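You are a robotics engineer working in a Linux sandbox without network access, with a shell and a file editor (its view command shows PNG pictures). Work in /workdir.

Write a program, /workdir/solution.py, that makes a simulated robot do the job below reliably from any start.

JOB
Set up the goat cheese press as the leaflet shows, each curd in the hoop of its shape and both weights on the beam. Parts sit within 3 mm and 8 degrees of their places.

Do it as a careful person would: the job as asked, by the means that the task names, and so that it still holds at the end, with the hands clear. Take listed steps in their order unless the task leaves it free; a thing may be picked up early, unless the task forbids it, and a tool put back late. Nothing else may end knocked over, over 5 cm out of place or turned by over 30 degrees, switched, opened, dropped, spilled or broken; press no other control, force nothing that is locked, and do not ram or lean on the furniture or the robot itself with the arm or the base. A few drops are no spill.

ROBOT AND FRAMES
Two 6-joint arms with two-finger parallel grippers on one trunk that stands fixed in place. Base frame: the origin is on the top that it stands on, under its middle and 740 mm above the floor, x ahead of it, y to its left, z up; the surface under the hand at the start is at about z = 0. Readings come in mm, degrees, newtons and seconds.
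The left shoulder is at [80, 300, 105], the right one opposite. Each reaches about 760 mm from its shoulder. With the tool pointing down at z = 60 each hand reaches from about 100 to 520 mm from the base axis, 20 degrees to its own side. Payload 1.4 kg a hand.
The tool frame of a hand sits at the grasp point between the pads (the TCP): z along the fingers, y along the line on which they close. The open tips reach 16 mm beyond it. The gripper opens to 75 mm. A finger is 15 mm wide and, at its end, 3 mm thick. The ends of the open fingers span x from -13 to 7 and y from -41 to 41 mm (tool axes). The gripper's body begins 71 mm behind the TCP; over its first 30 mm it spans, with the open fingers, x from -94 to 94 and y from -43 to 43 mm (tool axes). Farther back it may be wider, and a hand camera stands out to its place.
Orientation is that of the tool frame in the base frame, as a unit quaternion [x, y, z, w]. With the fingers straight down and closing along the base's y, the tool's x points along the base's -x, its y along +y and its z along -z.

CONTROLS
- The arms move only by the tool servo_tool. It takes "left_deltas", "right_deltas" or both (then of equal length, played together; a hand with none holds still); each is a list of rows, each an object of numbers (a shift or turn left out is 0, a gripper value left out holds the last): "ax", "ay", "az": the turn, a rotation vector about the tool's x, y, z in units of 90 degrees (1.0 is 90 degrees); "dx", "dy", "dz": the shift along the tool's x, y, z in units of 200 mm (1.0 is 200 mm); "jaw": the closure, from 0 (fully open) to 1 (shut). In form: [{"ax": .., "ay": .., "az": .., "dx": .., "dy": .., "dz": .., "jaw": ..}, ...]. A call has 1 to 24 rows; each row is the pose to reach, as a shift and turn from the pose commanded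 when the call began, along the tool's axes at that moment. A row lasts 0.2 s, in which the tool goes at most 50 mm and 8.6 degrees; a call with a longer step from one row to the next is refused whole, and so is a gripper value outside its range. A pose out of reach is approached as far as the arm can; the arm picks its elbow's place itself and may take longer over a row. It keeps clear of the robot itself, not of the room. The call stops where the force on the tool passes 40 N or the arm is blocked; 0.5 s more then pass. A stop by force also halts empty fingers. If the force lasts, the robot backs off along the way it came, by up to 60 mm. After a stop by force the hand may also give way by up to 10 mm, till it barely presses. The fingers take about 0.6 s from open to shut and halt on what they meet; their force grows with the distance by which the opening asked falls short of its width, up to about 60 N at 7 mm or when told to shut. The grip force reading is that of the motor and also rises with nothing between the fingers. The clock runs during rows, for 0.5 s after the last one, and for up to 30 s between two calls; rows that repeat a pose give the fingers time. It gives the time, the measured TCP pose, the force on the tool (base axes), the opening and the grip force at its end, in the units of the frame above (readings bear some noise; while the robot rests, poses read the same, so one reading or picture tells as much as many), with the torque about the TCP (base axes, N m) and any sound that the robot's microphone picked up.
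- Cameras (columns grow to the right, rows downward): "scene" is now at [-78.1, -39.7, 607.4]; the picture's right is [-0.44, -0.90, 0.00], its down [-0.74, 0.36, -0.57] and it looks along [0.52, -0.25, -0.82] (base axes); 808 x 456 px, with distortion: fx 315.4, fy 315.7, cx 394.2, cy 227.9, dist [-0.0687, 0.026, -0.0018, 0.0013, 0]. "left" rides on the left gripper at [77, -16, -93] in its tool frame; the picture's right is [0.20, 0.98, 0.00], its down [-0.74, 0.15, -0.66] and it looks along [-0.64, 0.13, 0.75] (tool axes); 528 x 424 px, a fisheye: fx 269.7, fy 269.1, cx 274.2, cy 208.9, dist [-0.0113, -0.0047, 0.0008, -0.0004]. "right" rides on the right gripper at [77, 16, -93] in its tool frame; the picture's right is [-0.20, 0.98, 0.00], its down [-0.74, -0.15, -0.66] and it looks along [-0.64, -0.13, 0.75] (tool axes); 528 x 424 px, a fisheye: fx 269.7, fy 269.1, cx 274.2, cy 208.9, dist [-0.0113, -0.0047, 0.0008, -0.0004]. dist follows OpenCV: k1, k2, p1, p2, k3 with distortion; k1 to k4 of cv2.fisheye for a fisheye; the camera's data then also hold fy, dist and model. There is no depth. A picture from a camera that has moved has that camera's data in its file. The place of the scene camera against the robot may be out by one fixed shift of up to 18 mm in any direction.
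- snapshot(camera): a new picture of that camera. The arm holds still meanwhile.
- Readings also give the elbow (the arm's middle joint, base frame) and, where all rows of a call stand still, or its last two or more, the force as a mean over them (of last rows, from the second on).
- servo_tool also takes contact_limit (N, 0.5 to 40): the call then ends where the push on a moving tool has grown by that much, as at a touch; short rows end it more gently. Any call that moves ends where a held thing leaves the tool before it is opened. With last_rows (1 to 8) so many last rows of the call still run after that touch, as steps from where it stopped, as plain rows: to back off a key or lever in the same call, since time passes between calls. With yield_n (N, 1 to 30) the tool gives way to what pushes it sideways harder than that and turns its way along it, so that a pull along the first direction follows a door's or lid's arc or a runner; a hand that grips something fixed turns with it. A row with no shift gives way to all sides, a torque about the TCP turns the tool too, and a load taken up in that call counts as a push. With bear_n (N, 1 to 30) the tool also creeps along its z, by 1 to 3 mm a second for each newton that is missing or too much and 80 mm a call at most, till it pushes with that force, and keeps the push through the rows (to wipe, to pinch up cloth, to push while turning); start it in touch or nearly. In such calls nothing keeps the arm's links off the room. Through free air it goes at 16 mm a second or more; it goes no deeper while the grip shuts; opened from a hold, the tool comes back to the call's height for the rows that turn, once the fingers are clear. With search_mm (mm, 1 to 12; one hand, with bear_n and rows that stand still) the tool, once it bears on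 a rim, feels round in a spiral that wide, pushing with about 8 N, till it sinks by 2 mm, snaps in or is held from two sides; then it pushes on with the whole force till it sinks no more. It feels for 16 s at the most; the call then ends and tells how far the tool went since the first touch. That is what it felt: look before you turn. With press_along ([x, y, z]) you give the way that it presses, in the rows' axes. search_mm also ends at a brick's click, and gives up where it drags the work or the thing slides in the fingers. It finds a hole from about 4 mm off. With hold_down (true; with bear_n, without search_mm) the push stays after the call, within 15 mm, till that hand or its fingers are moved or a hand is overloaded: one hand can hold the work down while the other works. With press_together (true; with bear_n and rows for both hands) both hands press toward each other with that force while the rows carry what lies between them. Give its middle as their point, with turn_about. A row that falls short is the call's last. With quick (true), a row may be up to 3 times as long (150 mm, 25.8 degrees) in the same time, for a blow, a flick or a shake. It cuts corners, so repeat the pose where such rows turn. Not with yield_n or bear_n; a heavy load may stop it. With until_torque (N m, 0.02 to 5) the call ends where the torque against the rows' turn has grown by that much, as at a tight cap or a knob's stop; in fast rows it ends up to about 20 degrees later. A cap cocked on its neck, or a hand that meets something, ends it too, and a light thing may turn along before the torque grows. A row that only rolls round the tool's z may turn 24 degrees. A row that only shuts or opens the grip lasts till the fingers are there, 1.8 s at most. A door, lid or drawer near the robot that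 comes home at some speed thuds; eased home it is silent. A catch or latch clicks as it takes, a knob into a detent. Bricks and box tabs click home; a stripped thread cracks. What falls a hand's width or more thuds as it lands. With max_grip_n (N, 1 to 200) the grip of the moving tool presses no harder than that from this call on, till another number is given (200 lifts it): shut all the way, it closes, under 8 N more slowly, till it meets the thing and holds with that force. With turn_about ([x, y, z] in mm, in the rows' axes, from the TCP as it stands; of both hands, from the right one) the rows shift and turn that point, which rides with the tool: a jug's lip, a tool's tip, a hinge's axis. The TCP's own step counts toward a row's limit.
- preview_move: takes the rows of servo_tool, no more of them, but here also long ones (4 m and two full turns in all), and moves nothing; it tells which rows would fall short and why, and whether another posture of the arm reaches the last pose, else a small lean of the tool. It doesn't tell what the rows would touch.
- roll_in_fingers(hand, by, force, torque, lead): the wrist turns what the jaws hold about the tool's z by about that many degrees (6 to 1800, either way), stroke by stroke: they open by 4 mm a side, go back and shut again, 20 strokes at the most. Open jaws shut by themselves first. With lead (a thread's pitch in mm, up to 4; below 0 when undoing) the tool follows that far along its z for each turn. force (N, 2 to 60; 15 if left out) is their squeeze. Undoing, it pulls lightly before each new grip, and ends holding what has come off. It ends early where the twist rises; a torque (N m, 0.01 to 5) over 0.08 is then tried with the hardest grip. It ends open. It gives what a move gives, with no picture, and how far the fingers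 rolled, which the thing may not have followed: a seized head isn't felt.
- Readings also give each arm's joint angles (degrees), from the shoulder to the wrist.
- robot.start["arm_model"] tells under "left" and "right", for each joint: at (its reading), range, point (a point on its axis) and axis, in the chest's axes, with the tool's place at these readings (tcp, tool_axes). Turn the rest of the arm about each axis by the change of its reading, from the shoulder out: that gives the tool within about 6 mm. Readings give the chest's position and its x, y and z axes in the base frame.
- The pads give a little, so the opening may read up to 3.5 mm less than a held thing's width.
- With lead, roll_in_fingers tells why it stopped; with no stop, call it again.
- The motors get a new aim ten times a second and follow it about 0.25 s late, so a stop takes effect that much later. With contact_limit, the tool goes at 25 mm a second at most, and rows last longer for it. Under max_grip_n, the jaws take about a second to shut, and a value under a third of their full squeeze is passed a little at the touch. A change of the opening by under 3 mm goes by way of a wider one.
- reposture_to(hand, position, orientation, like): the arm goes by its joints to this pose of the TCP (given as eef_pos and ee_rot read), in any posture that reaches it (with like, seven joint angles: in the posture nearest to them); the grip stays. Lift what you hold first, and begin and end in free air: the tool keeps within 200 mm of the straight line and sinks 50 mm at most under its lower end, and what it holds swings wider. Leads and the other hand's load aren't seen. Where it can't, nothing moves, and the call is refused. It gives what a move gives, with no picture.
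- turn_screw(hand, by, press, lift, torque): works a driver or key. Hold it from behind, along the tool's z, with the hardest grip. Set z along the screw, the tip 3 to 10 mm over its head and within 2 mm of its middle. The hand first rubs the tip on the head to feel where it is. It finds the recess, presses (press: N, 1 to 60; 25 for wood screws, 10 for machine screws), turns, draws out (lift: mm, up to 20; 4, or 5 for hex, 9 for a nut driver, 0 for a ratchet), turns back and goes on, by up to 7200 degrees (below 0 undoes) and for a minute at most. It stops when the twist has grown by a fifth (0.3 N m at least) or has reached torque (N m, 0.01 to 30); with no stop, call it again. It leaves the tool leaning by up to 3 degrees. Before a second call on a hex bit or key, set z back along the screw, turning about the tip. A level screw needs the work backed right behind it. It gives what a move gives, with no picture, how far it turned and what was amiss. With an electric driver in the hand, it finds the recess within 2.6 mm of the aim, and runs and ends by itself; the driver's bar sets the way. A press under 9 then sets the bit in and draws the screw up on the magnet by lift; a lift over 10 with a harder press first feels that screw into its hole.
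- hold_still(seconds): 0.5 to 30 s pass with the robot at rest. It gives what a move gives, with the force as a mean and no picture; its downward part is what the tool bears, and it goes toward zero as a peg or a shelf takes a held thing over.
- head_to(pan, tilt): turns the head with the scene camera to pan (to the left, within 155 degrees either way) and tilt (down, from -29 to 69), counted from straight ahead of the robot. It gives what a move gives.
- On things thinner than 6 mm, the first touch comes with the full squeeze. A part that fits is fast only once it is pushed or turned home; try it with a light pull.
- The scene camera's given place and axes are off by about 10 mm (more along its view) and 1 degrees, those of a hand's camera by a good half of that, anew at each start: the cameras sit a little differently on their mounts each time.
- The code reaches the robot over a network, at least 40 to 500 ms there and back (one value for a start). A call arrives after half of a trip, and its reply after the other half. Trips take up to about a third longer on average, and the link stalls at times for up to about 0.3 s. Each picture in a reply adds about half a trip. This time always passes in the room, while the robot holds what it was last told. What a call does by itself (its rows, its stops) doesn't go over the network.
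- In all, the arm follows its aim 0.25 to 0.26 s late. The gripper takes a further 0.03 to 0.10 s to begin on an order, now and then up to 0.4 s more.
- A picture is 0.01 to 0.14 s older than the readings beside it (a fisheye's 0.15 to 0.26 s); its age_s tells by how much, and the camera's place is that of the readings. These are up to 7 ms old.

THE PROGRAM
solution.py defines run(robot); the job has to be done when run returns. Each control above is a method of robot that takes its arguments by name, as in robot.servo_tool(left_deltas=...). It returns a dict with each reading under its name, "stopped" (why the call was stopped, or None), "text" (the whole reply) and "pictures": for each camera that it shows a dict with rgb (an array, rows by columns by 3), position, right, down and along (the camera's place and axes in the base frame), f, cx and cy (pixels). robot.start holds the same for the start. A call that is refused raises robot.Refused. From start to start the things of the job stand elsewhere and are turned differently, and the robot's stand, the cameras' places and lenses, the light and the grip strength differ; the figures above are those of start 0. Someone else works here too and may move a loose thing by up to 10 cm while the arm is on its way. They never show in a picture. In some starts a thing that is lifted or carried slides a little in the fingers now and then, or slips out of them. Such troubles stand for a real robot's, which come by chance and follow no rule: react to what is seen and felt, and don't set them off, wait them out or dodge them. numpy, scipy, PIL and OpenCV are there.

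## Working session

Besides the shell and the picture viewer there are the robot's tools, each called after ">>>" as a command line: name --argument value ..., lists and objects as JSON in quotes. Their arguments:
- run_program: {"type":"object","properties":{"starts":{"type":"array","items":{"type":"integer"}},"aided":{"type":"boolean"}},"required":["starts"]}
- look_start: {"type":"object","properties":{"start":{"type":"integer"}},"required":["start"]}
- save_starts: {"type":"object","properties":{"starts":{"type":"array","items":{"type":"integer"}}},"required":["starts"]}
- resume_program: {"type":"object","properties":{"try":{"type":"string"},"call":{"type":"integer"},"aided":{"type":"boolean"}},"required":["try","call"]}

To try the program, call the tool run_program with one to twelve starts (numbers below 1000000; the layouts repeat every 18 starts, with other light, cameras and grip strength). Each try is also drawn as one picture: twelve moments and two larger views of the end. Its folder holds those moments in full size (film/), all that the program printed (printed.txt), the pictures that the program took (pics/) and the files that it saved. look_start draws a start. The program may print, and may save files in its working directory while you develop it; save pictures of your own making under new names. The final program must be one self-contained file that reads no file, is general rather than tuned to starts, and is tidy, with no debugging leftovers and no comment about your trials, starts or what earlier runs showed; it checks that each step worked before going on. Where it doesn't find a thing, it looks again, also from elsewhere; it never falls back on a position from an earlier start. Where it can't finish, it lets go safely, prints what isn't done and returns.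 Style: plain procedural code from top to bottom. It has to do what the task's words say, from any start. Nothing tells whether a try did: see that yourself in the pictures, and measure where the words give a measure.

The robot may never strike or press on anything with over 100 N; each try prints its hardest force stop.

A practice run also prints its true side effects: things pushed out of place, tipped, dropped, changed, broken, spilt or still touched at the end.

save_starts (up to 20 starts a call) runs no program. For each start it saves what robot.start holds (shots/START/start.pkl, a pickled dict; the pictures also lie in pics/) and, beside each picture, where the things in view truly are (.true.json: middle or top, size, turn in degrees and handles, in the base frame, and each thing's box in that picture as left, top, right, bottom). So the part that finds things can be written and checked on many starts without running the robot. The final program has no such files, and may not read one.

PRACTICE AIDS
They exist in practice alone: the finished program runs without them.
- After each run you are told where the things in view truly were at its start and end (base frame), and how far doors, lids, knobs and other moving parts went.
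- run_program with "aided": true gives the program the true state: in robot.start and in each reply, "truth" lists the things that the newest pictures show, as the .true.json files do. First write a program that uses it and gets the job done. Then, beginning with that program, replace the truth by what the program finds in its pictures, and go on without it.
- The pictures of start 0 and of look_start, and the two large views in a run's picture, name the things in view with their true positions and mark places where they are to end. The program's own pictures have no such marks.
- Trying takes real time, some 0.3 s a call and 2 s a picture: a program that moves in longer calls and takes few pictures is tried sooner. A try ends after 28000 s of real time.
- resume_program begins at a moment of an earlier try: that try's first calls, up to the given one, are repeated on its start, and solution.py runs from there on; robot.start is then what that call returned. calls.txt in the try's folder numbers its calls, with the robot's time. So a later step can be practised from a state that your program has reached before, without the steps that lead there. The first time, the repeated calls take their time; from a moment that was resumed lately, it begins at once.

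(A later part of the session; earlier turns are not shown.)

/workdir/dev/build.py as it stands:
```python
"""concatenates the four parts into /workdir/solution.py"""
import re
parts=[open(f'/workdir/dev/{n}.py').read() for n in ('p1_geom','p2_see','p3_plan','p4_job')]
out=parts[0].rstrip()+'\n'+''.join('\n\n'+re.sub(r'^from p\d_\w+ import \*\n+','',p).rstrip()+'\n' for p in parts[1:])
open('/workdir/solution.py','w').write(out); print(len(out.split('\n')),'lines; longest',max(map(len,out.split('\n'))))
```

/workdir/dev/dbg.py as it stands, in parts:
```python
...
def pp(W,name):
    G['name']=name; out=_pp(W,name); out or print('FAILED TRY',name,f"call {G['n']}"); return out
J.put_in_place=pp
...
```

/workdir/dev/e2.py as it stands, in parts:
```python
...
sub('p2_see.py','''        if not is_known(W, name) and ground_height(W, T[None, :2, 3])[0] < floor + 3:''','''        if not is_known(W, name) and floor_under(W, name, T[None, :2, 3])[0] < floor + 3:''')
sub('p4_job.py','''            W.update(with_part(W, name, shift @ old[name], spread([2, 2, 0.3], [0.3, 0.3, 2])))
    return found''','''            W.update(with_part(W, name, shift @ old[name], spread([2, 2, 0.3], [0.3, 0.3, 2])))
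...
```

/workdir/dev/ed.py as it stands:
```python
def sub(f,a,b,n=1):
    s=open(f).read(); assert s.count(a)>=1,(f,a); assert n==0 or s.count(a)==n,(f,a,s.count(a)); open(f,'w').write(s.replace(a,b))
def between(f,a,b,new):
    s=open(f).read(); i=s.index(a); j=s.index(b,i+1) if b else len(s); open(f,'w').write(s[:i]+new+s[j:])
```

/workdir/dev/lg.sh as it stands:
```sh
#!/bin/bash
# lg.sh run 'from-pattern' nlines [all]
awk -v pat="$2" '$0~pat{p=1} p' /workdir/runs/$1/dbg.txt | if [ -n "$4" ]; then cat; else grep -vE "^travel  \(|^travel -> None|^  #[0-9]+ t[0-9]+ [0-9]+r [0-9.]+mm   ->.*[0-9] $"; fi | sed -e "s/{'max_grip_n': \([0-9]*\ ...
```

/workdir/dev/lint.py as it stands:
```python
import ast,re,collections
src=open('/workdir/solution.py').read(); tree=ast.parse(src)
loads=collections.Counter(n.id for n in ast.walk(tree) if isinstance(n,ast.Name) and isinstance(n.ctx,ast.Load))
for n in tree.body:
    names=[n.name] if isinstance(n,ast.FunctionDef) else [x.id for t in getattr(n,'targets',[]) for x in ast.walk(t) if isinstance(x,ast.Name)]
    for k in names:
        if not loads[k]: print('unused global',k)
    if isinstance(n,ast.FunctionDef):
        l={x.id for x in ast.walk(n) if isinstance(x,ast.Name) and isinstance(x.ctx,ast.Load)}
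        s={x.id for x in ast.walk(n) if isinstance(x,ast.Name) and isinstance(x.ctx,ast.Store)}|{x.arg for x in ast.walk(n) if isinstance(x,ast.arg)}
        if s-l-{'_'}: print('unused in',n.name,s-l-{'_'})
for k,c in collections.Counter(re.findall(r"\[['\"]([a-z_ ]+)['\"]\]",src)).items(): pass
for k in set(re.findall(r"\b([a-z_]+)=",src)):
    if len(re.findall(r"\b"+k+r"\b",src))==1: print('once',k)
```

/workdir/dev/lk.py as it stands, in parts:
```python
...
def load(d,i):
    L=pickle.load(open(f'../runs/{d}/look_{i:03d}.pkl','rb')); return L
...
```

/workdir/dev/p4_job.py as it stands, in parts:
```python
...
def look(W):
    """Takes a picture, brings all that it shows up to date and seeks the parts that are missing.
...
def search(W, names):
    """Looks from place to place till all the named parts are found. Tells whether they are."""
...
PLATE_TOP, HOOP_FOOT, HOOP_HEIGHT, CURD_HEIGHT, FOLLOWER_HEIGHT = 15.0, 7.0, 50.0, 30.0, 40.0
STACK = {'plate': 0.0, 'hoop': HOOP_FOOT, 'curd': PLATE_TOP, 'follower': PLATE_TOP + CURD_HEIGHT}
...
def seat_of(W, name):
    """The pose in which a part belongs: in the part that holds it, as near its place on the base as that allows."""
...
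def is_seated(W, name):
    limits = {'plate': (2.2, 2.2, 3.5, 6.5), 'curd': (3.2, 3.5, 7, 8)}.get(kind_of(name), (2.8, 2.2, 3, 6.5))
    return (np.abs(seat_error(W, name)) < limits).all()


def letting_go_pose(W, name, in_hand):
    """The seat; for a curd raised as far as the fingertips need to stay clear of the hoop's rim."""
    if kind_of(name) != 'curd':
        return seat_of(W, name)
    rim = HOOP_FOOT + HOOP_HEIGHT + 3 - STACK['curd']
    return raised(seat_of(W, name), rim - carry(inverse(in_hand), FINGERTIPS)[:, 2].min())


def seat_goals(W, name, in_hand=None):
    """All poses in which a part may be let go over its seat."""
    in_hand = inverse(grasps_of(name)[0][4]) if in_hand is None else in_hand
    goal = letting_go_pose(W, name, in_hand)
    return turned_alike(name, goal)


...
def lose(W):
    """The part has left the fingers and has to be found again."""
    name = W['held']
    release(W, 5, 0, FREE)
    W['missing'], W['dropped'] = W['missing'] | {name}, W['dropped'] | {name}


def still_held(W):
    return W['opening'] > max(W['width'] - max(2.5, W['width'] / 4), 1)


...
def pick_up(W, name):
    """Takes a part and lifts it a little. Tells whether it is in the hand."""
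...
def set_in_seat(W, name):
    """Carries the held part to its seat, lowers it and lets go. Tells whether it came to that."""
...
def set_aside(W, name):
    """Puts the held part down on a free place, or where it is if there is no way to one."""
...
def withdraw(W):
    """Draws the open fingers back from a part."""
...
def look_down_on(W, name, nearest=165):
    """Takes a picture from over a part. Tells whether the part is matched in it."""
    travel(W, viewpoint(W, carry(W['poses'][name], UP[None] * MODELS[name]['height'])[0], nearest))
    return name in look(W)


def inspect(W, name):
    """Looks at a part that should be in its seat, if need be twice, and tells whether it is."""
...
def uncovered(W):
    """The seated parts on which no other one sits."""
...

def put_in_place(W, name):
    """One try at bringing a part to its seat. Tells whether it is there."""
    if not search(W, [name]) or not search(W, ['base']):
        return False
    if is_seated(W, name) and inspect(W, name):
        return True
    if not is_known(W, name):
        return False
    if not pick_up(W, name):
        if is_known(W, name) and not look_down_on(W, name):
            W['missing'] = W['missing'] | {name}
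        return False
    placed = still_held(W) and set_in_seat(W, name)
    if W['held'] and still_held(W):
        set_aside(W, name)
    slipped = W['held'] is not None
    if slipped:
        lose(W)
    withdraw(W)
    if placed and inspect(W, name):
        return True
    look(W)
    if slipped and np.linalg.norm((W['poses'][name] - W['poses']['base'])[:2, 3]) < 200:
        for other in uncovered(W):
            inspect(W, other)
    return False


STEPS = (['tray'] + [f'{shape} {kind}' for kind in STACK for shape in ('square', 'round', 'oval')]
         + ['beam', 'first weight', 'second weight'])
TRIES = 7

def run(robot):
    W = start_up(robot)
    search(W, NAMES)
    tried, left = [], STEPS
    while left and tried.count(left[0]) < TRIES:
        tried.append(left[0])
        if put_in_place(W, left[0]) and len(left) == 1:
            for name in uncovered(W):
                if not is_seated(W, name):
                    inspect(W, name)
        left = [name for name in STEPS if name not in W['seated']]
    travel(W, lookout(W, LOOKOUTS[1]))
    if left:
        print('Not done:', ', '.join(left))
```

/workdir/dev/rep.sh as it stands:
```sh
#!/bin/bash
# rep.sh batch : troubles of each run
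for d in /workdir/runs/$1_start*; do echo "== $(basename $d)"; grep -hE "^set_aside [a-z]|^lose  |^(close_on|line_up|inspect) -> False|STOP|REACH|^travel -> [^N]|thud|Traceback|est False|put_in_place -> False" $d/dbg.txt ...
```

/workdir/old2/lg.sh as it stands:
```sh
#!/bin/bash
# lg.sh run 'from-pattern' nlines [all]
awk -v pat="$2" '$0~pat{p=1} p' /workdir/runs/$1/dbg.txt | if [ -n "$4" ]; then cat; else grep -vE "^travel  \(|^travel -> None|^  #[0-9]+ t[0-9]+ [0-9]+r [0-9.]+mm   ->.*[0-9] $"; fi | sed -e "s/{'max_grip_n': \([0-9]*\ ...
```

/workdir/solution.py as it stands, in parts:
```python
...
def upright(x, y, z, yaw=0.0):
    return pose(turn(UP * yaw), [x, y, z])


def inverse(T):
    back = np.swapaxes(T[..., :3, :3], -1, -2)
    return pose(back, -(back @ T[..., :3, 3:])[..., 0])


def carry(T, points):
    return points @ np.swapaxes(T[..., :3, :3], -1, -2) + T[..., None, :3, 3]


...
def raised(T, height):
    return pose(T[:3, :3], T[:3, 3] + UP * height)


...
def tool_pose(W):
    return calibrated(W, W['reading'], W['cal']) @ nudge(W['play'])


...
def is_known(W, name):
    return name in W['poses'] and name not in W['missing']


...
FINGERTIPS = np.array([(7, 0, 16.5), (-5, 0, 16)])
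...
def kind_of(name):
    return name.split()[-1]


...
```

```bash
cd /workdir/dev; cat > tray_b.py <<'EOF'
import re,glob,numpy as np
for f in sorted(sum([glob.glob(f'../runs/{p}_start*/dbg.txt') for p in ('017','018')],[])):
    t=open(f).read(); t=t[:t.index('SEATED? tray')+120]
    a,c=t.rsplit('set_in_seat -> True',1); a,b=a.rsplit('line_up -> True',1)
    g=lambda s:re.findall(r"tra vs seat \[([^\]]*)\] \[([^\]]*)\]",s)[-1]
    tool=re.findall(r"tool \[([^\]]*)\]",b)[-1]
    print(f[8:-8],'tool',tool,'|',g(a),g(b),g(c),re.findall(r"true \w+ \[(.*)\]",c)[-1])
EOF
python3 tray_b.py; ./lg.sh 018_start62 'line_up -> True' 12 all
```

```text
017_start32 tool 250.7 -297.0 45.4 | ('-0.2 -0.2 10.6', '0.2 -0.2') ('0.3 -0.3 -0.2', '0.1 -0.3') ('-0.3 -0.3 -0.0', '0.0 -0.1') 1.0 -0.0 0.0 0.0 0.0
017_start41 tool 190.8 -284.9 43.9 | ('0.0 -0.3 10.3', '0.1 0.3') ('-0.2 -0.3 -0.3', '0.2 0.2') ('-0.5 -0.4 -0.0', '0.1 0.1') -0.2 -1.0 0.0 0.0 0.0
017_start42 tool 213.7 -286.1 42.9 | ('-0.1 -0.1 10.2', '0.5 0.1') ('-0.3 -0.0 -0.6', '0.4 0.0') ('-1.2 -0.2 -0.1', '0.2 -0.0') 0.9 -1.1 0.0 0.0 0.0
017_start43 tool 237.5 -273.4 44.7 | ('0.7 -0.0 11.3', '0.3 0.1') ('-0.6 -0.5 -0.1', '0.3 0.2') ('-0.7 -0.3 0.0', '0.1 0.2') 1.2 -0.8 0.0 0.0 1.0
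017_start44 tool 293.5 -305.5 44.2 | ('0.1 0.5 10.9', '0.1 -0.3') ('-0.3 -0.5 -0.0', '0.1 -0.2') ('0.2 -0.9 -0.1', '0.0 0.2') 1.0 0.3 0.0 0.0 1.0
017_start45 tool 257.2 -301.1 44.5 | ('-0.4 0.0 11.0', '0.2 0.0') ('0.1 0.2 -0.4', '0.2 -0.0') ('-0.4 0.1 -0.1', '0.0 -0.0') 0.0 0.0 0.0 0.0 0.0
017_start46 tool 191.0 -264.7 44.5 | ('-0.0 0.4 11.0', '0.2 0.1') ('-0.1 -0.5 0.1', '0.2 0.0') ('-0.8 -0.6 -0.1', '0.1 0.1') 1.0 -1.0 0.0 0.0 0.0
017_start47 tool 236.0 -276.9 44.5 | ('0.2 -0.5 10.8', '0.2 -0.1') ('0.6 0.1 -0.3', '0.1 0.3') ('0.1 0.2 -0.0', '0.1 0.3') 0.0 0.0 0.0 0.0 0.0
017_start48 tool 186.0 -270.8 45.6 | ('0.0 0.9 11.0', '0.1 0.3') ('0.5 0.2 -0.4', '0.1 -0.0') ('-0.1 0.2 -0.0', '0.0 -0.1') -1.0 -0.1 0.0 0.0 0.0
017_start49 tool 219.7 -294.8 44.8 | ('0.4 -0.2 10.8', '0.5 -0.0') ('-0.4 -0.2 0.7', '0.4 -0.1') ('-1.0 -0.1 -0.1', '0.1 0.1') -0.1 -1.0 0.0 0.0 0.0
017_start50 tool 254.0 -301.6 44.8 | ('-0.4 -0.1 10.8', '0.1 0.1') ('0.5 -0.8 -0.3', '0.3 0.3') ('0.1 -0.8 -0.0', '0.1 0.2') 1.0 -0.0 0.0 0.0 0.0
017_start51 tool 249.7 -269.1 45.6 | ('-0.6 -0.4 11.4', '0.1 0.1') ('-1.4 1.3 1.3', '0.3 0.0') ('-0.2 0.2 -0.2', '0.2 0.4') -1.0 0.1 0.0 0.0 1.0
018_start52 tool 213.7 -265.8 44.2 | ('0.0 0.5 10.8', '0.3 -0.0') ('0.4 -0.5 0.4', '0.3 0.1') ('-0.2 -0.6 0.0', '0.0 0.1') 1.0 0.0 0.0 0.0 0.0
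018_start53 tool 231.7 -300.4 43.3 | ('0.2 0.1 10.2', '0.3 0.0') ('-0.0 0.3 -0.2', '0.2 -0.1') ('-1.0 0.5 -0.1', '0.1 0.2') -1.1 -0.9 0.0 0.0 0.0
018_start54 tool 199.7 -257.7 44.9 | ('0.4 0.3 11.0', '0.0 -0.2') ('0.2 -0.0 0.6', '0.1 -0.2') ('-0.2 -0.2 0.1', '0.1 -0.2') 0.9 0.3 0.0 0.0 0.0
018_start55 tool 240.0 -281.6 45.6 | ('0.3 -0.2 10.7', '0.1 -0.1') ('0.5 -0.2 0.4', '0.1 -0.4') ('-0.0 -0.2 0.0', '0.1 -0.2') 0.0 0.0 0.0 0.0 0.0
018_start56 tool 271.6 -297.5 44.1 | ('-0.6 0.1 10.8', '0.1 -0.4') ('-0.7 0.4 -0.3', '0.1 0.1') ('-1.1 0.4 -0.0', '0.0 0.1') 0.0 -1.0 0.0 0.0 0.0
018_start57 tool 267.8 -272.1 44.1 | ('-0.7 -0.1 10.5', '0.1 -0.2') ('-0.3 0.1 0.0', '0.0 -0.1') ('-0.6 0.3 0.0', '0.1 -0.1') 0.0 0.0 0.0 0.0 0.0
018_start58 tool 223.2 -302.7 44.5 | ('-0.2 0.3 11.3', '0.4 -0.4') ('0.8 -0.1 -0.5', '0.1 0.3') ('-0.8 -0.5 -0.0', '0.1 0.3') -0.1 -1.0 0.0 0.0 1.0
018_start59 tool 189.8 -284.9 44.2 | ('0.6 0.3 10.6', '0.3 0.3') ('-0.2 -0.2 0.0', '0.2 -0.3') ('-0.8 -0.6 -0.0', '0.1 -0.3') -0.2 -1.0 0.0 0.0 -1.0
018_start60 tool 210.5 -283.5 43.8 | ('-0.8 -0.5 11.0', '0.2 -0.1') ('-0.4 -0.1 -0.4', '0.1 -0.1') ('-0.7 -0.0 -0.1', '0.0 -0.2') -0.1 -1.0 0.0 0.0 0.0
018_start61 tool 246.0 -218.6 44.2 | ('-0.6 -0.6 10.9', '0.1 -0.1') ('1.0 1.1 -0.1', '0.1 -0.2') ('0.5 1.2 -0.0', '0.1 0.1') -1.0 -0.2 0.0 0.0 0.0
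018_start62 tool 217.9 -273.1 49.3 | ('0.5 -0.3 10.8', '0.3 -0.0') ('-1.0 0.0 0.1', '0.1 -0.1') ('-1.4 -0.0 -0.0', '0.1 0.0') 0.2 -1.0 0.0 0.0 0.0
018_start63 tool 254.1 -297.0 44.8 | ('-0.4 0.2 10.8', '0.1 -0.3') ('-0.5 0.2 -0.4', '0.2 0.1') ('-0.9 0.2 0.0', '0.1 0.1') 0.0 -1.0 0.0 0.0 0.0
line_up -> True
  #51 t118 4r 12.1mm  cl -> [218.3 -272.9 47.7] F [0.4 0.7 0.5] op 1.9 52.3 
 L17 tra93/1 bea100/0 bas100/0   tool [217.9 -273.1 49.3]
    tra vs seat [-1.0 0.0 0.1] [0.1 -0.1] inhand [0.1 -48.2 28.3] [-1.3 -0.3 -0.2] | truth z [22.0, 37.0] tilt 0 err [-0.0 0.1 0.1 -0.1]
  #53 t120 2r 0.0mm 0.873 g200 -> [218.1 -273.9 47.4] F [-0.7 -0.9 -0.6] op 8.7 0.0 
set_in_seat -> True
  #54 t122 5r 42.1mm   -> [217.9 -272.4 89.4] F [1.4 -1.0 -0.7] op 8.7 0.0 
inspect tray (call 54, real 291s)
travel  (call 54, real 291s)
  #55 t126 16r 35.4mm   -> [248.5 -255.8 91.1] F [-0.1 0.2 0.3] op 8.7 0.2 
travel -> None
 L18 tra87/0 bas96/0 sw95/1 sp100/1 lea100/1   tool [248.3 -255.7 93.2]
```

```bash
cd /workdir/dev; cp p?_*.py ../old3/; cat > e3.py <<'EOF'
from ed import *
sub('p4_job.py','''    """The seat; for a curd raised as far as the fingertips need to stay clear of the hoop's rim."""
    if kind_of(name) != 'curd':
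        return seat_of(W, name)
    rim = HOOP_FOOT + HOOP_HEIGHT + 3 - STACK['curd']
    return raised(seat_of(W, name), rim - carry(inverse(in_hand), FINGERTIPS)[:, 2].min())
''','''    """The seat, with two allowances.

    The tray settles toward the rim by which it hangs. The fingertips round a curd stay over the hoop's rim."""
    seat, tips = seat_of(W, name), carry(inverse(in_hand), FINGERTIPS)
    if name == 'tray':
        return seat @ upright(0, -0.5 * np.sign(tips[0, 1]), 0)
    if kind_of(name) == 'curd':
        return raised(seat, HOOP_FOOT + HOOP_HEIGHT + 3 - STACK['curd'] - tips[:, 2].min())
    return seat
''')
between('p4_job.py','def put_in_place(W, name):',"STEPS = (",'''def put_in_place(W, name):
    """One try at bringing a part to its seat. Gives what went wrong, if anything."""
    if not search(W, [name]):
        return 'not found'
    if not search(W, ['base']):
        return 'the base was not found'
    if is_seated(W, name) and inspect(W, name):
        return None
    if not is_known(W, name) or not pick_up(W, name):
        if is_known(W, name) and not look_down_on(W, name):
            W['missing'] = W['missing'] | {name}
        return 'not taken up' if is_known(W, name) else 'no longer where it was seen'
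    placed = still_held(W) and set_in_seat(W, name)
    if W['held'] and still_held(W):
        set_aside(W, name)
    slipped = W['held'] is not None
    if slipped:
        lose(W)
    withdraw(W)
    if placed and inspect(W, name):
        return None
    look(W)
    if not slipped:
        return 'not right in its seat' if placed else 'put down to be taken anew'
    if np.linalg.norm((W['poses'][name] - W['poses']['base'])[:2, 3]) < 200:
        for other in uncovered(W):
            inspect(W, other)
    return 'slipped out of the fingers'


''')
sub('p4_job.py','''        if put_in_place(W, left[0]) and len(left) == 1:
''','''        trouble = put_in_place(W, left[0])
        if trouble:
            print(f'{left[0]}: {trouble}')
        elif len(left) == 1:
''')
sub('dbg.py',"out or print('FAILED TRY',name,f\"call {G['n']}\")","out and print('FAILED TRY',name,f\"call {G['n']}\")")
sub('rep.sh','put_in_place -> False','put_in_place -> [^N]')
EOF
python3 e3.py; python3 build.py; python3 lint.py | grep -v once; tail -62 ../solution.py; cat > t_lg.py <<'EOF'
from t_plan import *
import p4_job as J
L=pickle.load(open('../runs/018_start62/look_017.pkl','rb')); W=L['post']
print(W['held'],tool_pose(W)[:3,3].round(1),(J.letting_go_pose(W,'tray',W['poses']['tray'])-J.seat_of(W,'tray'))[:3,3].round(2), J.seat_goals(W,'tray').shape)
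EOF
OMP_NUM_THREADS=1 python3 t_lg.py
```

```text
1836 lines; longest 120
unused global run

def uncovered(W):
    """The seated parts on which no other one sits."""
    seated = [name for name in STEPS if name in W['seated']]
    if 'beam' in seated:
        return [name for name in seated if kind_of(name) in ('beam', 'weight')]
    tops = {name.split()[0]: name for name in seated if name != 'tray'}
    return list(tops.values()) or seated


def put_in_place(W, name):
    """One try at bringing a part to its seat. Gives what went wrong, if anything."""
    if not search(W, [name]):
        return 'not found'
    if not search(W, ['base']):
        return 'the base was not found'
    if is_seated(W, name) and inspect(W, name):
        return None
    if not is_known(W, name) or not pick_up(W, name):
        if is_known(W, name) and not look_down_on(W, name):
            W['missing'] = W['missing'] | {name}
        return 'not taken up' if is_known(W, name) else 'no longer where it was seen'
    placed = still_held(W) and set_in_seat(W, name)
    if W['held'] and still_held(W):
        set_aside(W, name)
    slipped = W['held'] is not None
    if slipped:
        lose(W)
    withdraw(W)
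    if placed and inspect(W, name):
        return None
    look(W)
    if not slipped:
        return 'not right in its seat' if placed else 'put down to be taken anew'
    if np.linalg.norm((W['poses'][name] - W['poses']['base'])[:2, 3]) < 200:
        for other in uncovered(W):
            inspect(W, other)
    return 'slipped out of the fingers'


STEPS = (['tray'] + [f'{shape} {kind}' for kind in STACK for shape in ('square', 'round', 'oval')]
         + ['beam', 'first weight', 'second weight'])
TRIES = 7


def run(robot):
    W = start_up(robot)
    search(W, NAMES)
    tried, left = [], STEPS
    while left and tried.count(left[0]) < TRIES:
        tried.append(left[0])
        trouble = put_in_place(W, left[0])
        if trouble:
            print(f'{left[0]}: {trouble}')
        elif len(left) == 1:
            for name in uncovered(W):
                if not is_seated(W, name):
                    inspect(W, name)
        left = [name for name in STEPS if name not in W['seated']]
    travel(W, lookout(W, LOOKOUTS[1]))
    if left:
        print('Not done:', ', '.join(left))
tray [ 217.9 -273.1   49.3] [ 0.49 -0.08  0.  ] (1, 4, 4)
```

```bash
cd /workdir; cp solution.py old3/solution_020.py; md5sum solution.py
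```

```text
6e5e5c31c7ebd54c68a85e2374087e01  solution.py
```

>>> run_program --starts '[76,77,78,79,80,81,82,83,84,85,86,87]'

```text
start 76: the program ran to its end; ended at 768 s after 472 calls; force stops 0; side effects: none; picture: runs/020_start76/film.png
truly, at the start (base frame, mm): cheese press base middle [280.0, -291.0, 76.0], turned -84.0 degrees; whey tray middle [465.0, -113.0, 8.0], turned -88.0 degrees; round drain plate middle [237.0, -60.0, 8.0], turned -85.0 degrees; round cheese hoop middle [193.0, -632.0, 25.0], turned -66.0 degrees; round curd middle [436.0, -726.0, 23.0], turned -78.0 degrees; round follower middle [348.0, 51.0, 20.0], turned -58.0 degrees; oval drain plate middle [257.0, -508.0, 8.0], turned -98.0 degrees; oval cheese hoop middle [152.0, -48.0, 25.0], turned -108.0 degrees; oval curd middle [521.0, -719.0, 23.0], turned -94.0 degrees; oval follower middle [331.0, -612.0, 20.0], turned -98.0 degrees; square drain plate middle [355.0, -56.0, 8.0], turned -79.0 degrees; square cheese hoop middle [340.0, -516.0, 25.0], turned -61.0 degrees; square follower middle [360.0, 131.0, 20.0], turned -80.0 degrees; press beam middle [431.0, -456.0, 20.0], turned -94.0 degrees; iron weight middle [458.0, 93.0, 16.0], turned -77.0 degrees; iron weight middle [541.0, -432.0, 16.0], turned -81.0 degrees
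truly, at the end (base frame, mm): cheese press base middle [280.0, -291.0, 76.0], turned -84.0 degrees; whey tray middle [281.0, -290.0, 29.0], turned -83.0 degrees; round drain plate middle [272.0, -212.0, 33.0], turned -174.0 degrees; round cheese hoop middle [272.0, -213.0, 58.0], turned -13.0 degrees; round follower middle [271.0, -213.0, 91.0], turned -86.0 degrees; oval drain plate middle [281.0, -290.0, 33.0], turned -84.0 degrees; oval cheese hoop middle [281.0, -291.0, 58.0], turned 96.0 degrees; oval follower middle [280.0, -291.0, 91.0], turned -83.0 degrees; square drain plate middle [290.0, -367.0, 33.0], turned -173.0 degrees; square cheese hoop middle [290.0, -367.0, 58.0], turned 7.0 degrees; square follower middle [290.0, -367.0, 91.0], turned -173.0 degrees; press beam middle [279.0, -292.0, 131.0], turned -83.0 degrees; iron weight middle [284.0, -335.0, 142.0], turned -126.0 degrees; iron weight middle [274.0, -248.0, 142.0], turned -41.0 degrees; cheese press leaflet middle [660.0, -77.0, 133.0], turned -87.0 degrees

start 77: the program ran to its end; ended at 1035 s after 463 calls; force stops 0; side effects: none; picture: runs/020_start77/film.png
truly, at the start (base frame, mm): cheese press base middle [235.0, -276.0, 76.0], turned -77.0 degrees; whey tray middle [430.0, -152.0, 8.0], turned -95.0 degrees; round drain plate middle [212.0, -60.0, 8.0], turned -86.0 degrees; round cheese hoop middle [196.0, -599.0, 25.0], turned -81.0 degrees; round curd middle [207.0, -708.0, 23.0], turned -76.0 degrees; round follower middle [236.0, 32.0, 20.0], turned -69.0 degrees; oval drain plate middle [120.0, -527.0, 8.0], turned -83.0 degrees; oval cheese hoop middle [122.0, 6.0, 25.0], turned -73.0 degrees; oval curd middle [291.0, -697.0, 23.0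], turned -92.0 degrees; oval follower middle [313.0, -597.0, 20.0], turned -77.0 degrees; square drain plate middle [300.0, -55.0, 8.0], turned -99.0 degrees; square cheese hoop middle [237.0, -513.0, 25.0], turned -73.0 degrees; square curd middle [123.0, -718.0, 23.0], turned -79.0 degrees; square follower middle [305.0, 133.0, 20.0], turned -114.0 degrees; press beam middle [407.0, -467.0, 20.0], turned -88.0 degrees; iron weight middle [423.0, 82.0, 16.0], turned -120.0 degrees
truly, at the end (base frame, mm): cheese press base middle [235.0, -276.0, 76.0], turned -77.0 degrees; whey tray middle [235.0, -277.0, 29.0], turned -77.0 degrees; round drain plate middle [217.0, -200.0, 33.0], turned -174.0 degrees; round cheese hoop middle [218.0, -201.0, 58.0], turned -39.0 degrees; round follower middle [218.0, -201.0, 91.0], turned -108.0 degrees; oval drain plate middle [235.0, -277.0, 33.0], turned -77.0 degrees; oval cheese hoop middle [234.0, -276.0, 58.0], turned 103.0 degrees; oval follower middle [235.0, -277.0, 91.0], turned -77.0 degrees; square drain plate middle [253.0, -353.0, 33.0], turned -77.0 degrees; square cheese hoop middle [254.0, -353.0, 58.0], turned 103.0 degrees; square follower middle [254.0, -353.0, 91.0], turned -168.0 degrees; press beam middle [235.0, -275.0, 131.0], turned -77.0 degrees; iron weight middle [244.0, -319.0, 142.0], turned -156.0 degrees; iron weight middle [224.0, -230.0, 142.0], turned -6.0 degrees; cheese press leaflet middle [638.0, -65.0, 133.0], turned -91.0 degrees

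start 78: the program ran to its end; ended at 907 s after 478 calls; force stops 0; side effects: none; picture: runs/020_start78/film.png
truly, at the start (base frame, mm): cheese press base middle [266.0, -283.0, 76.0], turned -86.0 degrees; whey tray middle [451.0, -84.0, 8.0], turned -87.0 degrees; round drain plate middle [186.0, -48.0, 8.0], turned -77.0 degrees; round cheese hoop middle [150.0, -607.0, 25.0], turned -106.0 degrees; round curd middle [379.0, -727.0, 23.0], turned -88.0 degrees; round follower middle [348.0, 35.0, 20.0], turned -83.0 degrees; oval drain plate middle [224.0, -505.0, 8.0], turned -95.0 degrees; oval cheese hoop middle [263.0, 51.0, 25.0], turned -128.0 degrees; oval curd middle [463.0, -735.0, 23.0], turned -104.0 degrees; oval follower middle [346.0, -617.0, 20.0], turned -79.0 degrees; square drain plate middle [343.0, -57.0, 8.0], turned -85.0 degrees; square cheese hoop middle [355.0, -488.0, 25.0], turned -85.0 degrees; square curd middle [294.0, -720.0, 23.0], turned -91.0 degrees; square follower middle [319.0, 147.0, 20.0], turned -63.0 degrees; press beam middle [440.0, -422.0, 20.0], turned -85.0 degrees; iron weight middle [434.0, 95.0, 16.0], turned -99.0 degrees
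truly, at the end (base frame, mm): cheese press base middle [266.0, -283.0, 76.0], turned -86.0 degrees; whey tray middle [266.0, -283.0, 29.0], turned -86.0 degrees; round drain plate middle [261.0, -206.0, 33.0], turned 176.0 degrees; round cheese hoop middle [261.0, -206.0, 58.0], turned -53.0 degrees; round follower middle [262.0, -206.0, 91.0], turned -113.0 degrees; oval drain plate middle [266.0, -285.0, 33.0], turned 93.0 degrees; oval cheese hoop middle [266.0, -285.0, 58.0], turned -87.0 degrees; oval follower middle [266.0, -286.0, 91.0], turned -87.0 degrees; square drain plate middle [272.0, -361.0, 33.0], turned -176.0 degrees; square cheese hoop middle [272.0, -361.0, 58.0], turned 3.0 degrees; square follower middle [273.0, -360.0, 91.0], turned -177.0 degrees; press beam middle [267.0, -284.0, 131.0], turned 94.0 degrees; iron weight middle [270.0, -328.0, 142.0], turned -152.0 degrees; iron weight middle [265.0, -240.0, 142.0], turned -50.0 degrees; cheese press leaflet middle [654.0, -10.0, 133.0], turned -92.0 degrees

start 79: the program ran to its end; ended at 832 s after 473 calls; force stops 0; side effects: none; picture: runs/020_start79/film.png
truly, at the start (base frame, mm): cheese press base middle [279.0, -285.0, 76.0], turned -101.0 degrees; whey tray middle [458.0, -166.0, 8.0], turned -92.0 degrees; round drain plate middle [218.0, -62.0, 8.0], turned -94.0 degrees; round cheese hoop middle [200.0, -628.0, 25.0], turned -87.0 degrees; round curd middle [428.0, -733.0, 23.0], turned -69.0 degrees; round follower middle [243.0, 58.0, 20.0], turned -90.0 degrees; oval drain plate middle [252.0, -512.0, 8.0], turned -80.0 degrees; oval cheese hoop middle [165.0, 41.0, 25.0], turned -101.0 degrees; oval curd middle [510.0, -711.0,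 23.0], turned -85.0 degrees; oval follower middle [335.0, -608.0, 20.0], turned -97.0 degrees; square drain plate middle [356.0, -46.0, 8.0], turned -88.0 degrees; square cheese hoop middle [328.0, -511.0, 25.0], turned -86.0 degrees; square follower middle [306.0, 152.0, 20.0], turned -114.0 degrees; press beam middle [423.0, -477.0, 20.0], turned -90.0 degrees; iron weight middle [468.0, 59.0, 16.0], turned -76.0 degrees; iron weight middle [532.0, -455.0, 16.0], turned -122.0 degrees
truly, at the end (base frame, mm): cheese press base middle [279.0, -285.0, 76.0], turned -101.0 degrees; whey tray middle [279.0, -285.0, 29.0], turned -100.0 degrees; round drain plate middle [293.0, -209.0, 33.0], turned 151.0 degrees; round cheese hoop middle [293.0, -209.0, 58.0], turned -63.0 degrees; round follower middle [292.0, -209.0, 91.0], turned -143.0 degrees; oval drain plate middle [279.0, -286.0, 33.0], turned 79.0 degrees; oval cheese hoop middle [279.0, -286.0, 58.0], turned -101.0 degrees; oval follower middle [278.0, -285.0, 91.0], turned -102.0 degrees; square drain plate middle [265.0, -362.0, 33.0], turned 170.0 degrees; square cheese hoop middle [265.0, -362.0, 58.0], turned -10.0 degrees; square follower middle [266.0, -363.0, 91.0], turned 170.0 degrees; press beam middle [280.0, -286.0, 131.0], turned 79.0 degrees; iron weight middle [272.0, -329.0, 142.0], turned -129.0 degrees; iron weight middle [288.0, -240.0, 142.0], turned -82.0 degrees; cheese press leaflet middle [661.0, -36.0, 133.0], turned -93.0 degrees

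start 80: the program ran to its end; ended at 889 s after 507 calls; force stops 0; side effects: none; picture: runs/020_start80/film.png
truly, at the start (base frame, mm): cheese press base middle [269.0, -282.0, 76.0], turned -100.0 degrees; whey tray middle [461.0, -130.0, 8.0], turned -99.0 degrees; round drain plate middle [176.0, -45.0, 8.0], turned -49.0 degrees; round cheese hoop middle [238.0, -599.0, 25.0], turned -91.0 degrees; round curd middle [329.0, -733.0, 23.0], turned -62.0 degrees; round follower middle [355.0, 47.0, 20.0], turned -74.0 degrees; oval drain plate middle [213.0, -508.0, 8.0], turned -110.0 degrees; oval cheese hoop middle [255.0, 61.0, 25.0], turned -85.0 degrees; oval curd middle [408.0, -703.0, 23.0], turned -78.0 degrees; oval follower middle [305.0, -597.0, 20.0], turned -93.0 degrees; square drain plate middle [342.0, -40.0, 8.0], turned -86.0 degrees; square cheese hoop middle [328.0, -502.0, 25.0], turned -87.0 degrees; square curd middle [250.0, -764.0, 23.0], turned -65.0 degrees; square follower middle [295.0, 181.0, 20.0], turned -57.0 degrees; press beam middle [442.0, -459.0, 20.0], turned -95.0 degrees; iron weight middle [521.0, 72.0, 16.0], turned -86.0 degrees
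truly, at the end (base frame, mm): cheese press base middle [269.0, -282.0, 76.0], turned -100.0 degrees; whey tray middle [268.0, -283.0, 29.0], turned -100.0 degrees; round drain plate middle [282.0, -206.0, 33.0], turned -171.0 degrees; round cheese hoop middle [282.0, -206.0, 58.0], turned -70.0 degrees; round follower middle [282.0, -206.0, 91.0], turned -107.0 degrees; oval drain plate middle [268.0, -284.0, 33.0], turned -100.0 degrees; oval cheese hoop middle [269.0, -284.0, 58.0], turned -100.0 degrees; oval follower middle [269.0, -283.0, 91.0], turned -100.0 degrees; square drain plate middle [256.0, -359.0, 33.0], turned 80.0 degrees; square cheese hoop middle [256.0, -359.0, 58.0], turned -10.0 degrees; square follower middle [257.0, -359.0, 91.0], turned -100.0 degrees; press beam middle [269.0, -282.0, 131.0], turned 81.0 degrees; iron weight middle [263.0, -326.0, 142.0], turned -131.0 degrees; iron weight middle [276.0, -238.0, 142.0], turned -55.0 degrees; cheese press leaflet middle [672.0, -43.0, 133.0], turned -88.0 degrees

start 81: the program ran to its end; ended at 836 s after 483 calls; force stops 0; side effects: none; picture: runs/020_start81/film.png
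truly, at the start (base frame, mm): cheese press base middle [301.0, -296.0, 76.0], turned -92.0 degrees; whey tray middle [453.0, -115.0, 8.0], turned -89.0 degrees; round drain plate middle [237.0, -85.0, 8.0], turned -74.0 degrees; round cheese hoop middle [195.0, -604.0, 25.0], turned -97.0 degrees; round curd middle [284.0, -734.0, 23.0], turned -93.0 degrees; round follower middle [351.0, 53.0, 20.0], turned -82.0 degrees; oval drain plate middle [157.0, -496.0, 8.0], turned -90.0 degrees; oval cheese hoop middle [183.0, 70.0, 25.0], turned -79.0 degrees; oval curd middle [367.0, -750.0, 23.0], turned -109.0 degrees; oval follower middle [353.0, -602.0, 20.0], turned -114.0 degrees; square drain plate middle [346.0, -44.0, 8.0], turned -78.0 degrees; square cheese hoop middle [274.0, -511.0, 25.0], turned -97.0 degrees; square curd middle [200.0, -719.0, 23.0], turned -96.0 degrees; square follower middle [375.0, 134.0, 20.0], turned -57.0 degrees; press beam middle [476.0, -418.0, 20.0], turned -93.0 degrees; iron weight middle [472.0, 90.0, 16.0], turned -65.0 degrees
truly, at the end (base frame, mm): cheese press base middle [301.0, -296.0, 76.0], turned -92.0 degrees; whey tray middle [302.0, -296.0, 29.0], turned -92.0 degrees; round drain plate middle [303.0, -218.0, 33.0], turned -168.0 degrees; round cheese hoop middle [304.0, -218.0, 58.0], turned -65.0 degrees; round follower middle [304.0, -218.0, 91.0], turned -114.0 degrees; oval drain plate middle [301.0, -298.0, 33.0], turned 88.0 degrees; oval cheese hoop middle [301.0, -298.0, 58.0], turned -92.0 degrees; oval follower middle [302.0, -297.0, 91.0], turned -92.0 degrees; square drain plate middle [299.0, -374.0, 33.0], turned 178.0 degrees; square cheese hoop middle [299.0, -374.0, 58.0], turned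 -2.0 degrees; square follower middle [300.0, -374.0, 91.0], turned -92.0 degrees; press beam middle [302.0, -295.0, 131.0], turned -92.0 degrees; iron weight middle [301.0, -341.0, 142.0], turned -117.0 degrees; iron weight middle [302.0, -250.0, 142.0], turned -80.0 degrees; cheese press leaflet middle [626.0, -125.0, 133.0], turned -88.0 degrees

start 82: the program ran to its end; ended at 910 s after 468 calls; force stops 0; side effects: none; picture: runs/020_start82/film.png
truly, at the start (base frame, mm): cheese press base middle [255.0, -268.0, 76.0], turned -92.0 degrees; whey tray middle [481.0, -98.0, 8.0], turned -82.0 degrees; round drain plate middle [247.0, -52.0, 8.0], turned -87.0 degrees; round cheese hoop middle [246.0, -622.0, 25.0], turned -88.0 degrees; round curd middle [272.0, -720.0, 23.0], turned -85.0 degrees; round follower middle [354.0, 70.0, 20.0], turned -110.0 degrees; oval drain plate middle [232.0, -505.0, 8.0], turned -84.0 degrees; oval cheese hoop middle [149.0, -26.0, 25.0], turned -99.0 degrees; oval curd middle [357.0, -723.0, 23.0], turned -101.0 degrees; oval follower middle [344.0, -584.0, 20.0], turned -87.0 degrees; square drain plate middle [356.0, -51.0, 8.0], turned -108.0 degrees; square cheese hoop middle [330.0, -507.0, 25.0], turned -99.0 degrees; square curd middle [187.0, -717.0, 23.0], turned -88.0 degrees; square follower middle [383.0, 163.0, 20.0], turned -85.0 degrees; press beam middle [440.0, -427.0, 20.0], turned -87.0 degrees; iron weight middle [518.0, 87.0, 16.0], turned -119.0 degrees
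truly, at the end (base frame, mm): cheese press base middle [255.0, -268.0, 76.0], turned -92.0 degrees; whey tray middle [254.0, -269.0, 29.0], turned -91.0 degrees; round drain plate middle [256.0, -191.0, 33.0], turned 171.0 degrees; round cheese hoop middle [256.0, -191.0, 58.0], turned -53.0 degrees; round follower middle [256.0, -191.0, 91.0], turned -133.0 degrees; oval drain plate middle [254.0, -271.0, 33.0], turned 89.0 degrees; oval cheese hoop middle [254.0, -270.0, 58.0], turned -90.0 degrees; oval follower middle [253.0, -270.0, 91.0], turned -90.0 degrees; square drain plate middle [252.0, -347.0, 33.0], turned -91.0 degrees; square cheese hoop middle [252.0, -346.0, 58.0], turned -2.0 degrees; square follower middle [252.0, -346.0, 91.0], turned 177.0 degrees; press beam middle [256.0, -268.0, 131.0], turned 88.0 degrees; iron weight middle [258.0, -223.0, 142.0], turned -136.0 degrees; iron weight middle [254.0, -313.0, 142.0], turned -92.0 degrees; cheese press leaflet middle [683.0, -99.0, 133.0], turned -93.0 degrees

start 83: the program ran to its end; ended at 852 s after 474 calls; force stops 0; side effects: none; picture: runs/020_start83/film.png
truly, at the start (base frame, mm): cheese press base middle [282.0, -281.0, 76.0], turned -94.0 degrees; whey tray middle [464.0, -98.0, 8.0], turned -98.0 degrees; round drain plate middle [241.0, -56.0, 8.0], turned -97.0 degrees; round cheese hoop middle [336.0, -519.0, 25.0], turned -88.0 degrees; round curd middle [367.0, -730.0, 23.0], turned -70.0 degrees; round follower middle [343.0, 15.0, 20.0], turned -114.0 degrees; oval drain plate middle [153.0, -451.0, 8.0], turned -115.0 degrees; oval cheese hoop middle [269.0, 38.0, 25.0], turned -90.0 degrees; oval curd middle [450.0, -711.0, 23.0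], turned -86.0 degrees; oval follower middle [290.0, -604.0, 20.0], turned -102.0 degrees; square drain plate middle [353.0, -66.0, 8.0], turned -88.0 degrees; square cheese hoop middle [239.0, -508.0, 25.0], turned -123.0 degrees; square curd middle [284.0, -748.0, 23.0], turned -73.0 degrees; square follower middle [343.0, 109.0, 20.0], turned -56.0 degrees; press beam middle [480.0, -461.0, 20.0], turned -90.0 degrees; iron weight middle [442.0, 121.0, 16.0], turned -80.0 degrees
truly, at the end (base frame, mm): cheese press base middle [282.0, -281.0, 76.0], turned -94.0 degrees; whey tray middle [283.0, -282.0, 29.0], turned -94.0 degrees; round drain plate middle [288.0, -204.0, 33.0], turned 157.0 degrees; round cheese hoop middle [288.0, -204.0, 58.0], turned -101.0 degrees; round follower middle [288.0, -204.0, 91.0], turned -134.0 degrees; oval drain plate middle [282.0, -283.0, 33.0], turned 86.0 degrees; oval cheese hoop middle [281.0, -282.0, 58.0], turned -93.0 degrees; oval follower middle [280.0, -282.0, 91.0], turned -93.0 degrees; square drain plate middle [276.0, -360.0, 33.0], turned 176.0 degrees; square cheese hoop middle [276.0, -360.0, 58.0], turned -4.0 degrees; square follower middle [276.0, -360.0, 91.0], turned -94.0 degrees; press beam middle [283.0, -282.0, 131.0], turned 86.0 degrees; iron weight middle [279.0, -327.0, 142.0], turned -139.0 degrees; iron weight middle [285.0, -237.0, 142.0], turned -64.0 degrees; cheese press leaflet middle [658.0, -62.0, 133.0], turned -94.0 degrees

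start 84: the program ran to its end; ended at 1122 s after 518 calls; force stops 0; side effects: none; picture: runs/020_start84/film.png
truly, at the start (base frame, mm): cheese press base middle [259.0, -285.0, 76.0], turned -94.0 degrees; whey tray middle [481.0, -99.0, 8.0], turned -89.0 degrees; round drain plate middle [153.0, -54.0, 8.0], turned -52.0 degrees; round cheese hoop middle [176.0, -612.0, 25.0], turned -73.0 degrees; round curd middle [280.0, -727.0, 23.0], turned -84.0 degrees; round follower middle [272.0, 28.0, 20.0], turned -94.0 degrees; oval drain plate middle [223.0, -516.0, 8.0], turned -91.0 degrees; oval cheese hoop middle [167.0, 49.0, 25.0], turned -91.0 degrees; oval curd middle [365.0, -729.0, 23.0], turned -100.0 degrees; oval follower middle [323.0, -609.0, 20.0], turned -92.0 degrees; square drain plate middle [345.0, -49.0, 8.0], turned -85.0 degrees; square cheese hoop middle [327.0, -517.0, 25.0], turned -95.0 degrees; square curd middle [195.0, -726.0, 23.0], turned -87.0 degrees; square follower middle [227.0, 152.0, 20.0], turned -84.0 degrees; press beam middle [445.0, -415.0, 20.0], turned -98.0 degrees; iron weight middle [461.0, 77.0, 16.0], turned -61.0 degrees
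truly, at the end (base frame, mm): cheese press base middle [259.0, -285.0, 76.0], turned -94.0 degrees; whey tray middle [259.0, -286.0, 29.0], turned -94.0 degrees; round drain plate middle [264.0, -208.0, 33.0], turned -176.0 degrees; round cheese hoop middle [264.0, -208.0, 58.0], turned -33.0 degrees; round follower middle [264.0, -208.0, 91.0], turned -136.0 degrees; oval drain plate middle [258.0, -286.0, 33.0], turned -94.0 degrees; oval cheese hoop middle [258.0, -286.0, 58.0], turned -94.0 degrees; oval follower middle [258.0, -286.0, 91.0], turned -94.0 degrees; square drain plate middle [254.0, -363.0, 33.0], turned 176.0 degrees; square cheese hoop middle [254.0, -363.0, 58.0], turned -4.0 degrees; square follower middle [254.0, -363.0, 91.0], turned 177.0 degrees; press beam middle [259.0, -284.0, 131.0], turned 86.0 degrees; iron weight middle [257.0, -329.0, 142.0], turned -114.0 degrees; iron weight middle [261.0, -239.0, 142.0], turned -24.0 degrees; cheese press leaflet middle [677.0, -8.0, 133.0], turned -88.0 degrees

start 85: the program ran to its end; ended at 895 s after 481 calls; force stops 0; side effects: none; picture: runs/020_start85/film.png
truly, at the start (base frame, mm): cheese press base middle [275.0, -288.0, 76.0], turned -83.0 degrees; whey tray middle [459.0, -128.0, 8.0], turned -86.0 degrees; round drain plate middle [228.0, -63.0, 8.0], turned -90.0 degrees; round cheese hoop middle [256.0, -614.0, 25.0], turned -95.0 degrees; round curd middle [371.0, -730.0, 23.0], turned -93.0 degrees; round follower middle [236.0, 21.0, 20.0], turned -50.0 degrees; oval drain plate middle [145.0, -410.0, 8.0], turned -88.0 degrees; oval cheese hoop middle [138.0, 13.0, 25.0], turned -84.0 degrees; oval curd middle [454.0, -744.0, 23.0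], turned -109.0 degrees; oval follower middle [257.0, -530.0, 20.0], turned -86.0 degrees; square drain plate middle [353.0, -60.0, 8.0], turned -74.0 degrees; square cheese hoop middle [345.0, -494.0, 25.0], turned -88.0 degrees; square curd middle [287.0, -715.0, 23.0], turned -96.0 degrees; square follower middle [353.0, 123.0, 20.0], turned -113.0 degrees; press beam middle [463.0, -449.0, 20.0], turned -95.0 degrees; iron weight middle [478.0, 67.0, 16.0], turned -67.0 degrees
truly, at the end (base frame, mm): cheese press base middle [275.0, -288.0, 76.0], turned -83.0 degrees; whey tray middle [274.0, -288.0, 29.0], turned -83.0 degrees; round drain plate middle [266.0, -210.0, 33.0], turned 167.0 degrees; round cheese hoop middle [265.0, -210.0, 58.0], turned -60.0 degrees; round follower middle [266.0, -210.0, 91.0], turned -95.0 degrees; oval drain plate middle [274.0, -288.0, 33.0], turned -84.0 degrees; oval cheese hoop middle [275.0, -288.0, 58.0], turned 96.0 degrees; oval follower middle [275.0, -288.0, 91.0], turned -84.0 degrees; square drain plate middle [284.0, -365.0, 33.0], turned -173.0 degrees; square cheese hoop middle [283.0, -365.0, 58.0], turned 6.0 degrees; square follower middle [284.0, -365.0, 91.0], turned -174.0 degrees; press beam middle [276.0, -288.0, 131.0], turned -83.0 degrees; iron weight middle [270.0, -243.0, 142.0], turned -97.0 degrees; iron weight middle [281.0, -332.0, 142.0], turned -77.0 degrees; cheese press leaflet middle [642.0, -40.0, 133.0], turned -94.0 degrees
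first weight: slipped out of the fingers

start 86: the program ran to its end; ended at 854 s after 483 calls; force stops 0; side effects: none; picture: runs/020_start86/film.png
truly, at the start (base frame, mm): cheese press base middle [289.0, -292.0, 76.0], turned -88.0 degrees; whey tray middle [502.0, -136.0, 8.0], turned -87.0 degrees; round drain plate middle [161.0, -44.0, 8.0], turned -114.0 degrees; round cheese hoop middle [277.0, -593.0, 25.0], turned -96.0 degrees; round curd middle [308.0, -745.0, 23.0], turned -79.0 degrees; round follower middle [326.0, 32.0, 20.0], turned -86.0 degrees; oval drain plate middle [173.0, -466.0, 8.0], turned -114.0 degrees; oval cheese hoop middle [230.0, 60.0, 25.0], turned -128.0 degrees; oval curd middle [393.0, -739.0, 23.0], turned -95.0 degrees; oval follower middle [350.0, -593.0, 20.0], turned -94.0 degrees; square drain plate middle [355.0, -68.0, 8.0], turned -102.0 degrees; square cheese hoop middle [274.0, -511.0, 25.0], turned -72.0 degrees; square curd middle [223.0, -750.0, 23.0], turned -82.0 degrees; square follower middle [422.0, 63.0, 20.0], turned -56.0 degrees; press beam middle [442.0, -436.0, 20.0], turned -84.0 degrees; iron weight middle [528.0, 75.0, 16.0], turned -80.0 degrees
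truly, at the end (base frame, mm): cheese press base middle [289.0, -292.0, 76.0], turned -88.0 degrees; whey tray middle [290.0, -292.0, 29.0], turned -88.0 degrees; round drain plate middle [286.0, -214.0, 33.0], turned 142.0 degrees; round cheese hoop middle [286.0, -215.0, 58.0], turned -63.0 degrees; round follower middle [286.0, -215.0, 91.0], turned -115.0 degrees; oval drain plate middle [289.0, -293.0, 33.0], turned -89.0 degrees; oval cheese hoop middle [289.0, -293.0, 58.0], turned -90.0 degrees; oval follower middle [289.0, -294.0, 91.0], turned -90.0 degrees; square drain plate middle [293.0, -369.0, 33.0], turned -178.0 degrees; square cheese hoop middle [293.0, -370.0, 58.0], turned 91.0 degrees; square follower middle [293.0, -370.0, 91.0], turned -89.0 degrees; press beam middle [290.0, -292.0, 131.0], turned -88.0 degrees; iron weight middle [292.0, -337.0, 142.0], turned -140.0 degrees; iron weight middle [288.0, -248.0, 142.0], turned -94.0 degrees; cheese press leaflet middle [679.0, -118.0, 133.0], turned -89.0 degrees

start 87: the program ran to its end; ended at 980 s after 471 calls; force stops 0; side effects: none; picture: runs/020_start87/film.png
truly, at the start (base frame, mm): cheese press base middle [271.0, -282.0, 76.0], turned -76.0 degrees; whey tray middle [461.0, -165.0, 8.0], turned -80.0 degrees; round drain plate middle [249.0, -54.0, 8.0], turned -106.0 degrees; round cheese hoop middle [177.0, -552.0, 25.0], turned -99.0 degrees; round curd middle [302.0, -745.0, 23.0], turned -109.0 degrees; round follower middle [247.0, 33.0, 20.0], turned -56.0 degrees; oval drain plate middle [262.0, -511.0, 8.0], turned -115.0 degrees; oval cheese hoop middle [146.0, 12.0, 25.0], turned -65.0 degrees; oval curd middle [378.0, -782.0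, 23.0], turned -125.0 degrees; oval follower middle [350.0, -600.0, 20.0], turned -95.0 degrees; square drain plate middle [341.0, -41.0, 8.0], turned -83.0 degrees; square cheese hoop middle [360.0, -502.0, 25.0], turned -90.0 degrees; square curd middle [225.0, -708.0, 23.0], turned -112.0 degrees; square follower middle [345.0, 114.0, 20.0], turned -64.0 degrees; press beam middle [430.0, -469.0, 20.0], turned -89.0 degrees; iron weight middle [436.0, 51.0, 16.0], turned -86.0 degrees
truly, at the end (base frame, mm): cheese press base middle [271.0, -282.0, 76.0], turned -76.0 degrees; whey tray middle [271.0, -282.0, 29.0], turned -76.0 degrees; round drain plate middle [252.0, -206.0, 33.0], turned 164.0 degrees; round cheese hoop middle [251.0, -206.0, 58.0], turned -51.0 degrees; round follower middle [252.0, -206.0, 91.0], turned -84.0 degrees; oval drain plate middle [271.0, -283.0, 33.0], turned 104.0 degrees; oval cheese hoop middle [270.0, -283.0, 58.0], turned 104.0 degrees; oval follower middle [270.0, -283.0, 91.0], turned -75.0 degrees; square drain plate middle [290.0, -357.0, 33.0], turned -166.0 degrees; square cheese hoop middle [290.0, -357.0, 58.0], turned 13.0 degrees; square follower middle [290.0, -357.0, 91.0], turned -167.0 degrees; press beam middle [272.0, -282.0, 131.0], turned -76.0 degrees; iron weight middle [284.0, -326.0, 142.0], turned -128.0 degrees; iron weight middle [261.0, -239.0, 142.0], turned -31.0 degrees; cheese press leaflet middle [680.0, -32.0, 133.0], turned -87.0 degrees
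```

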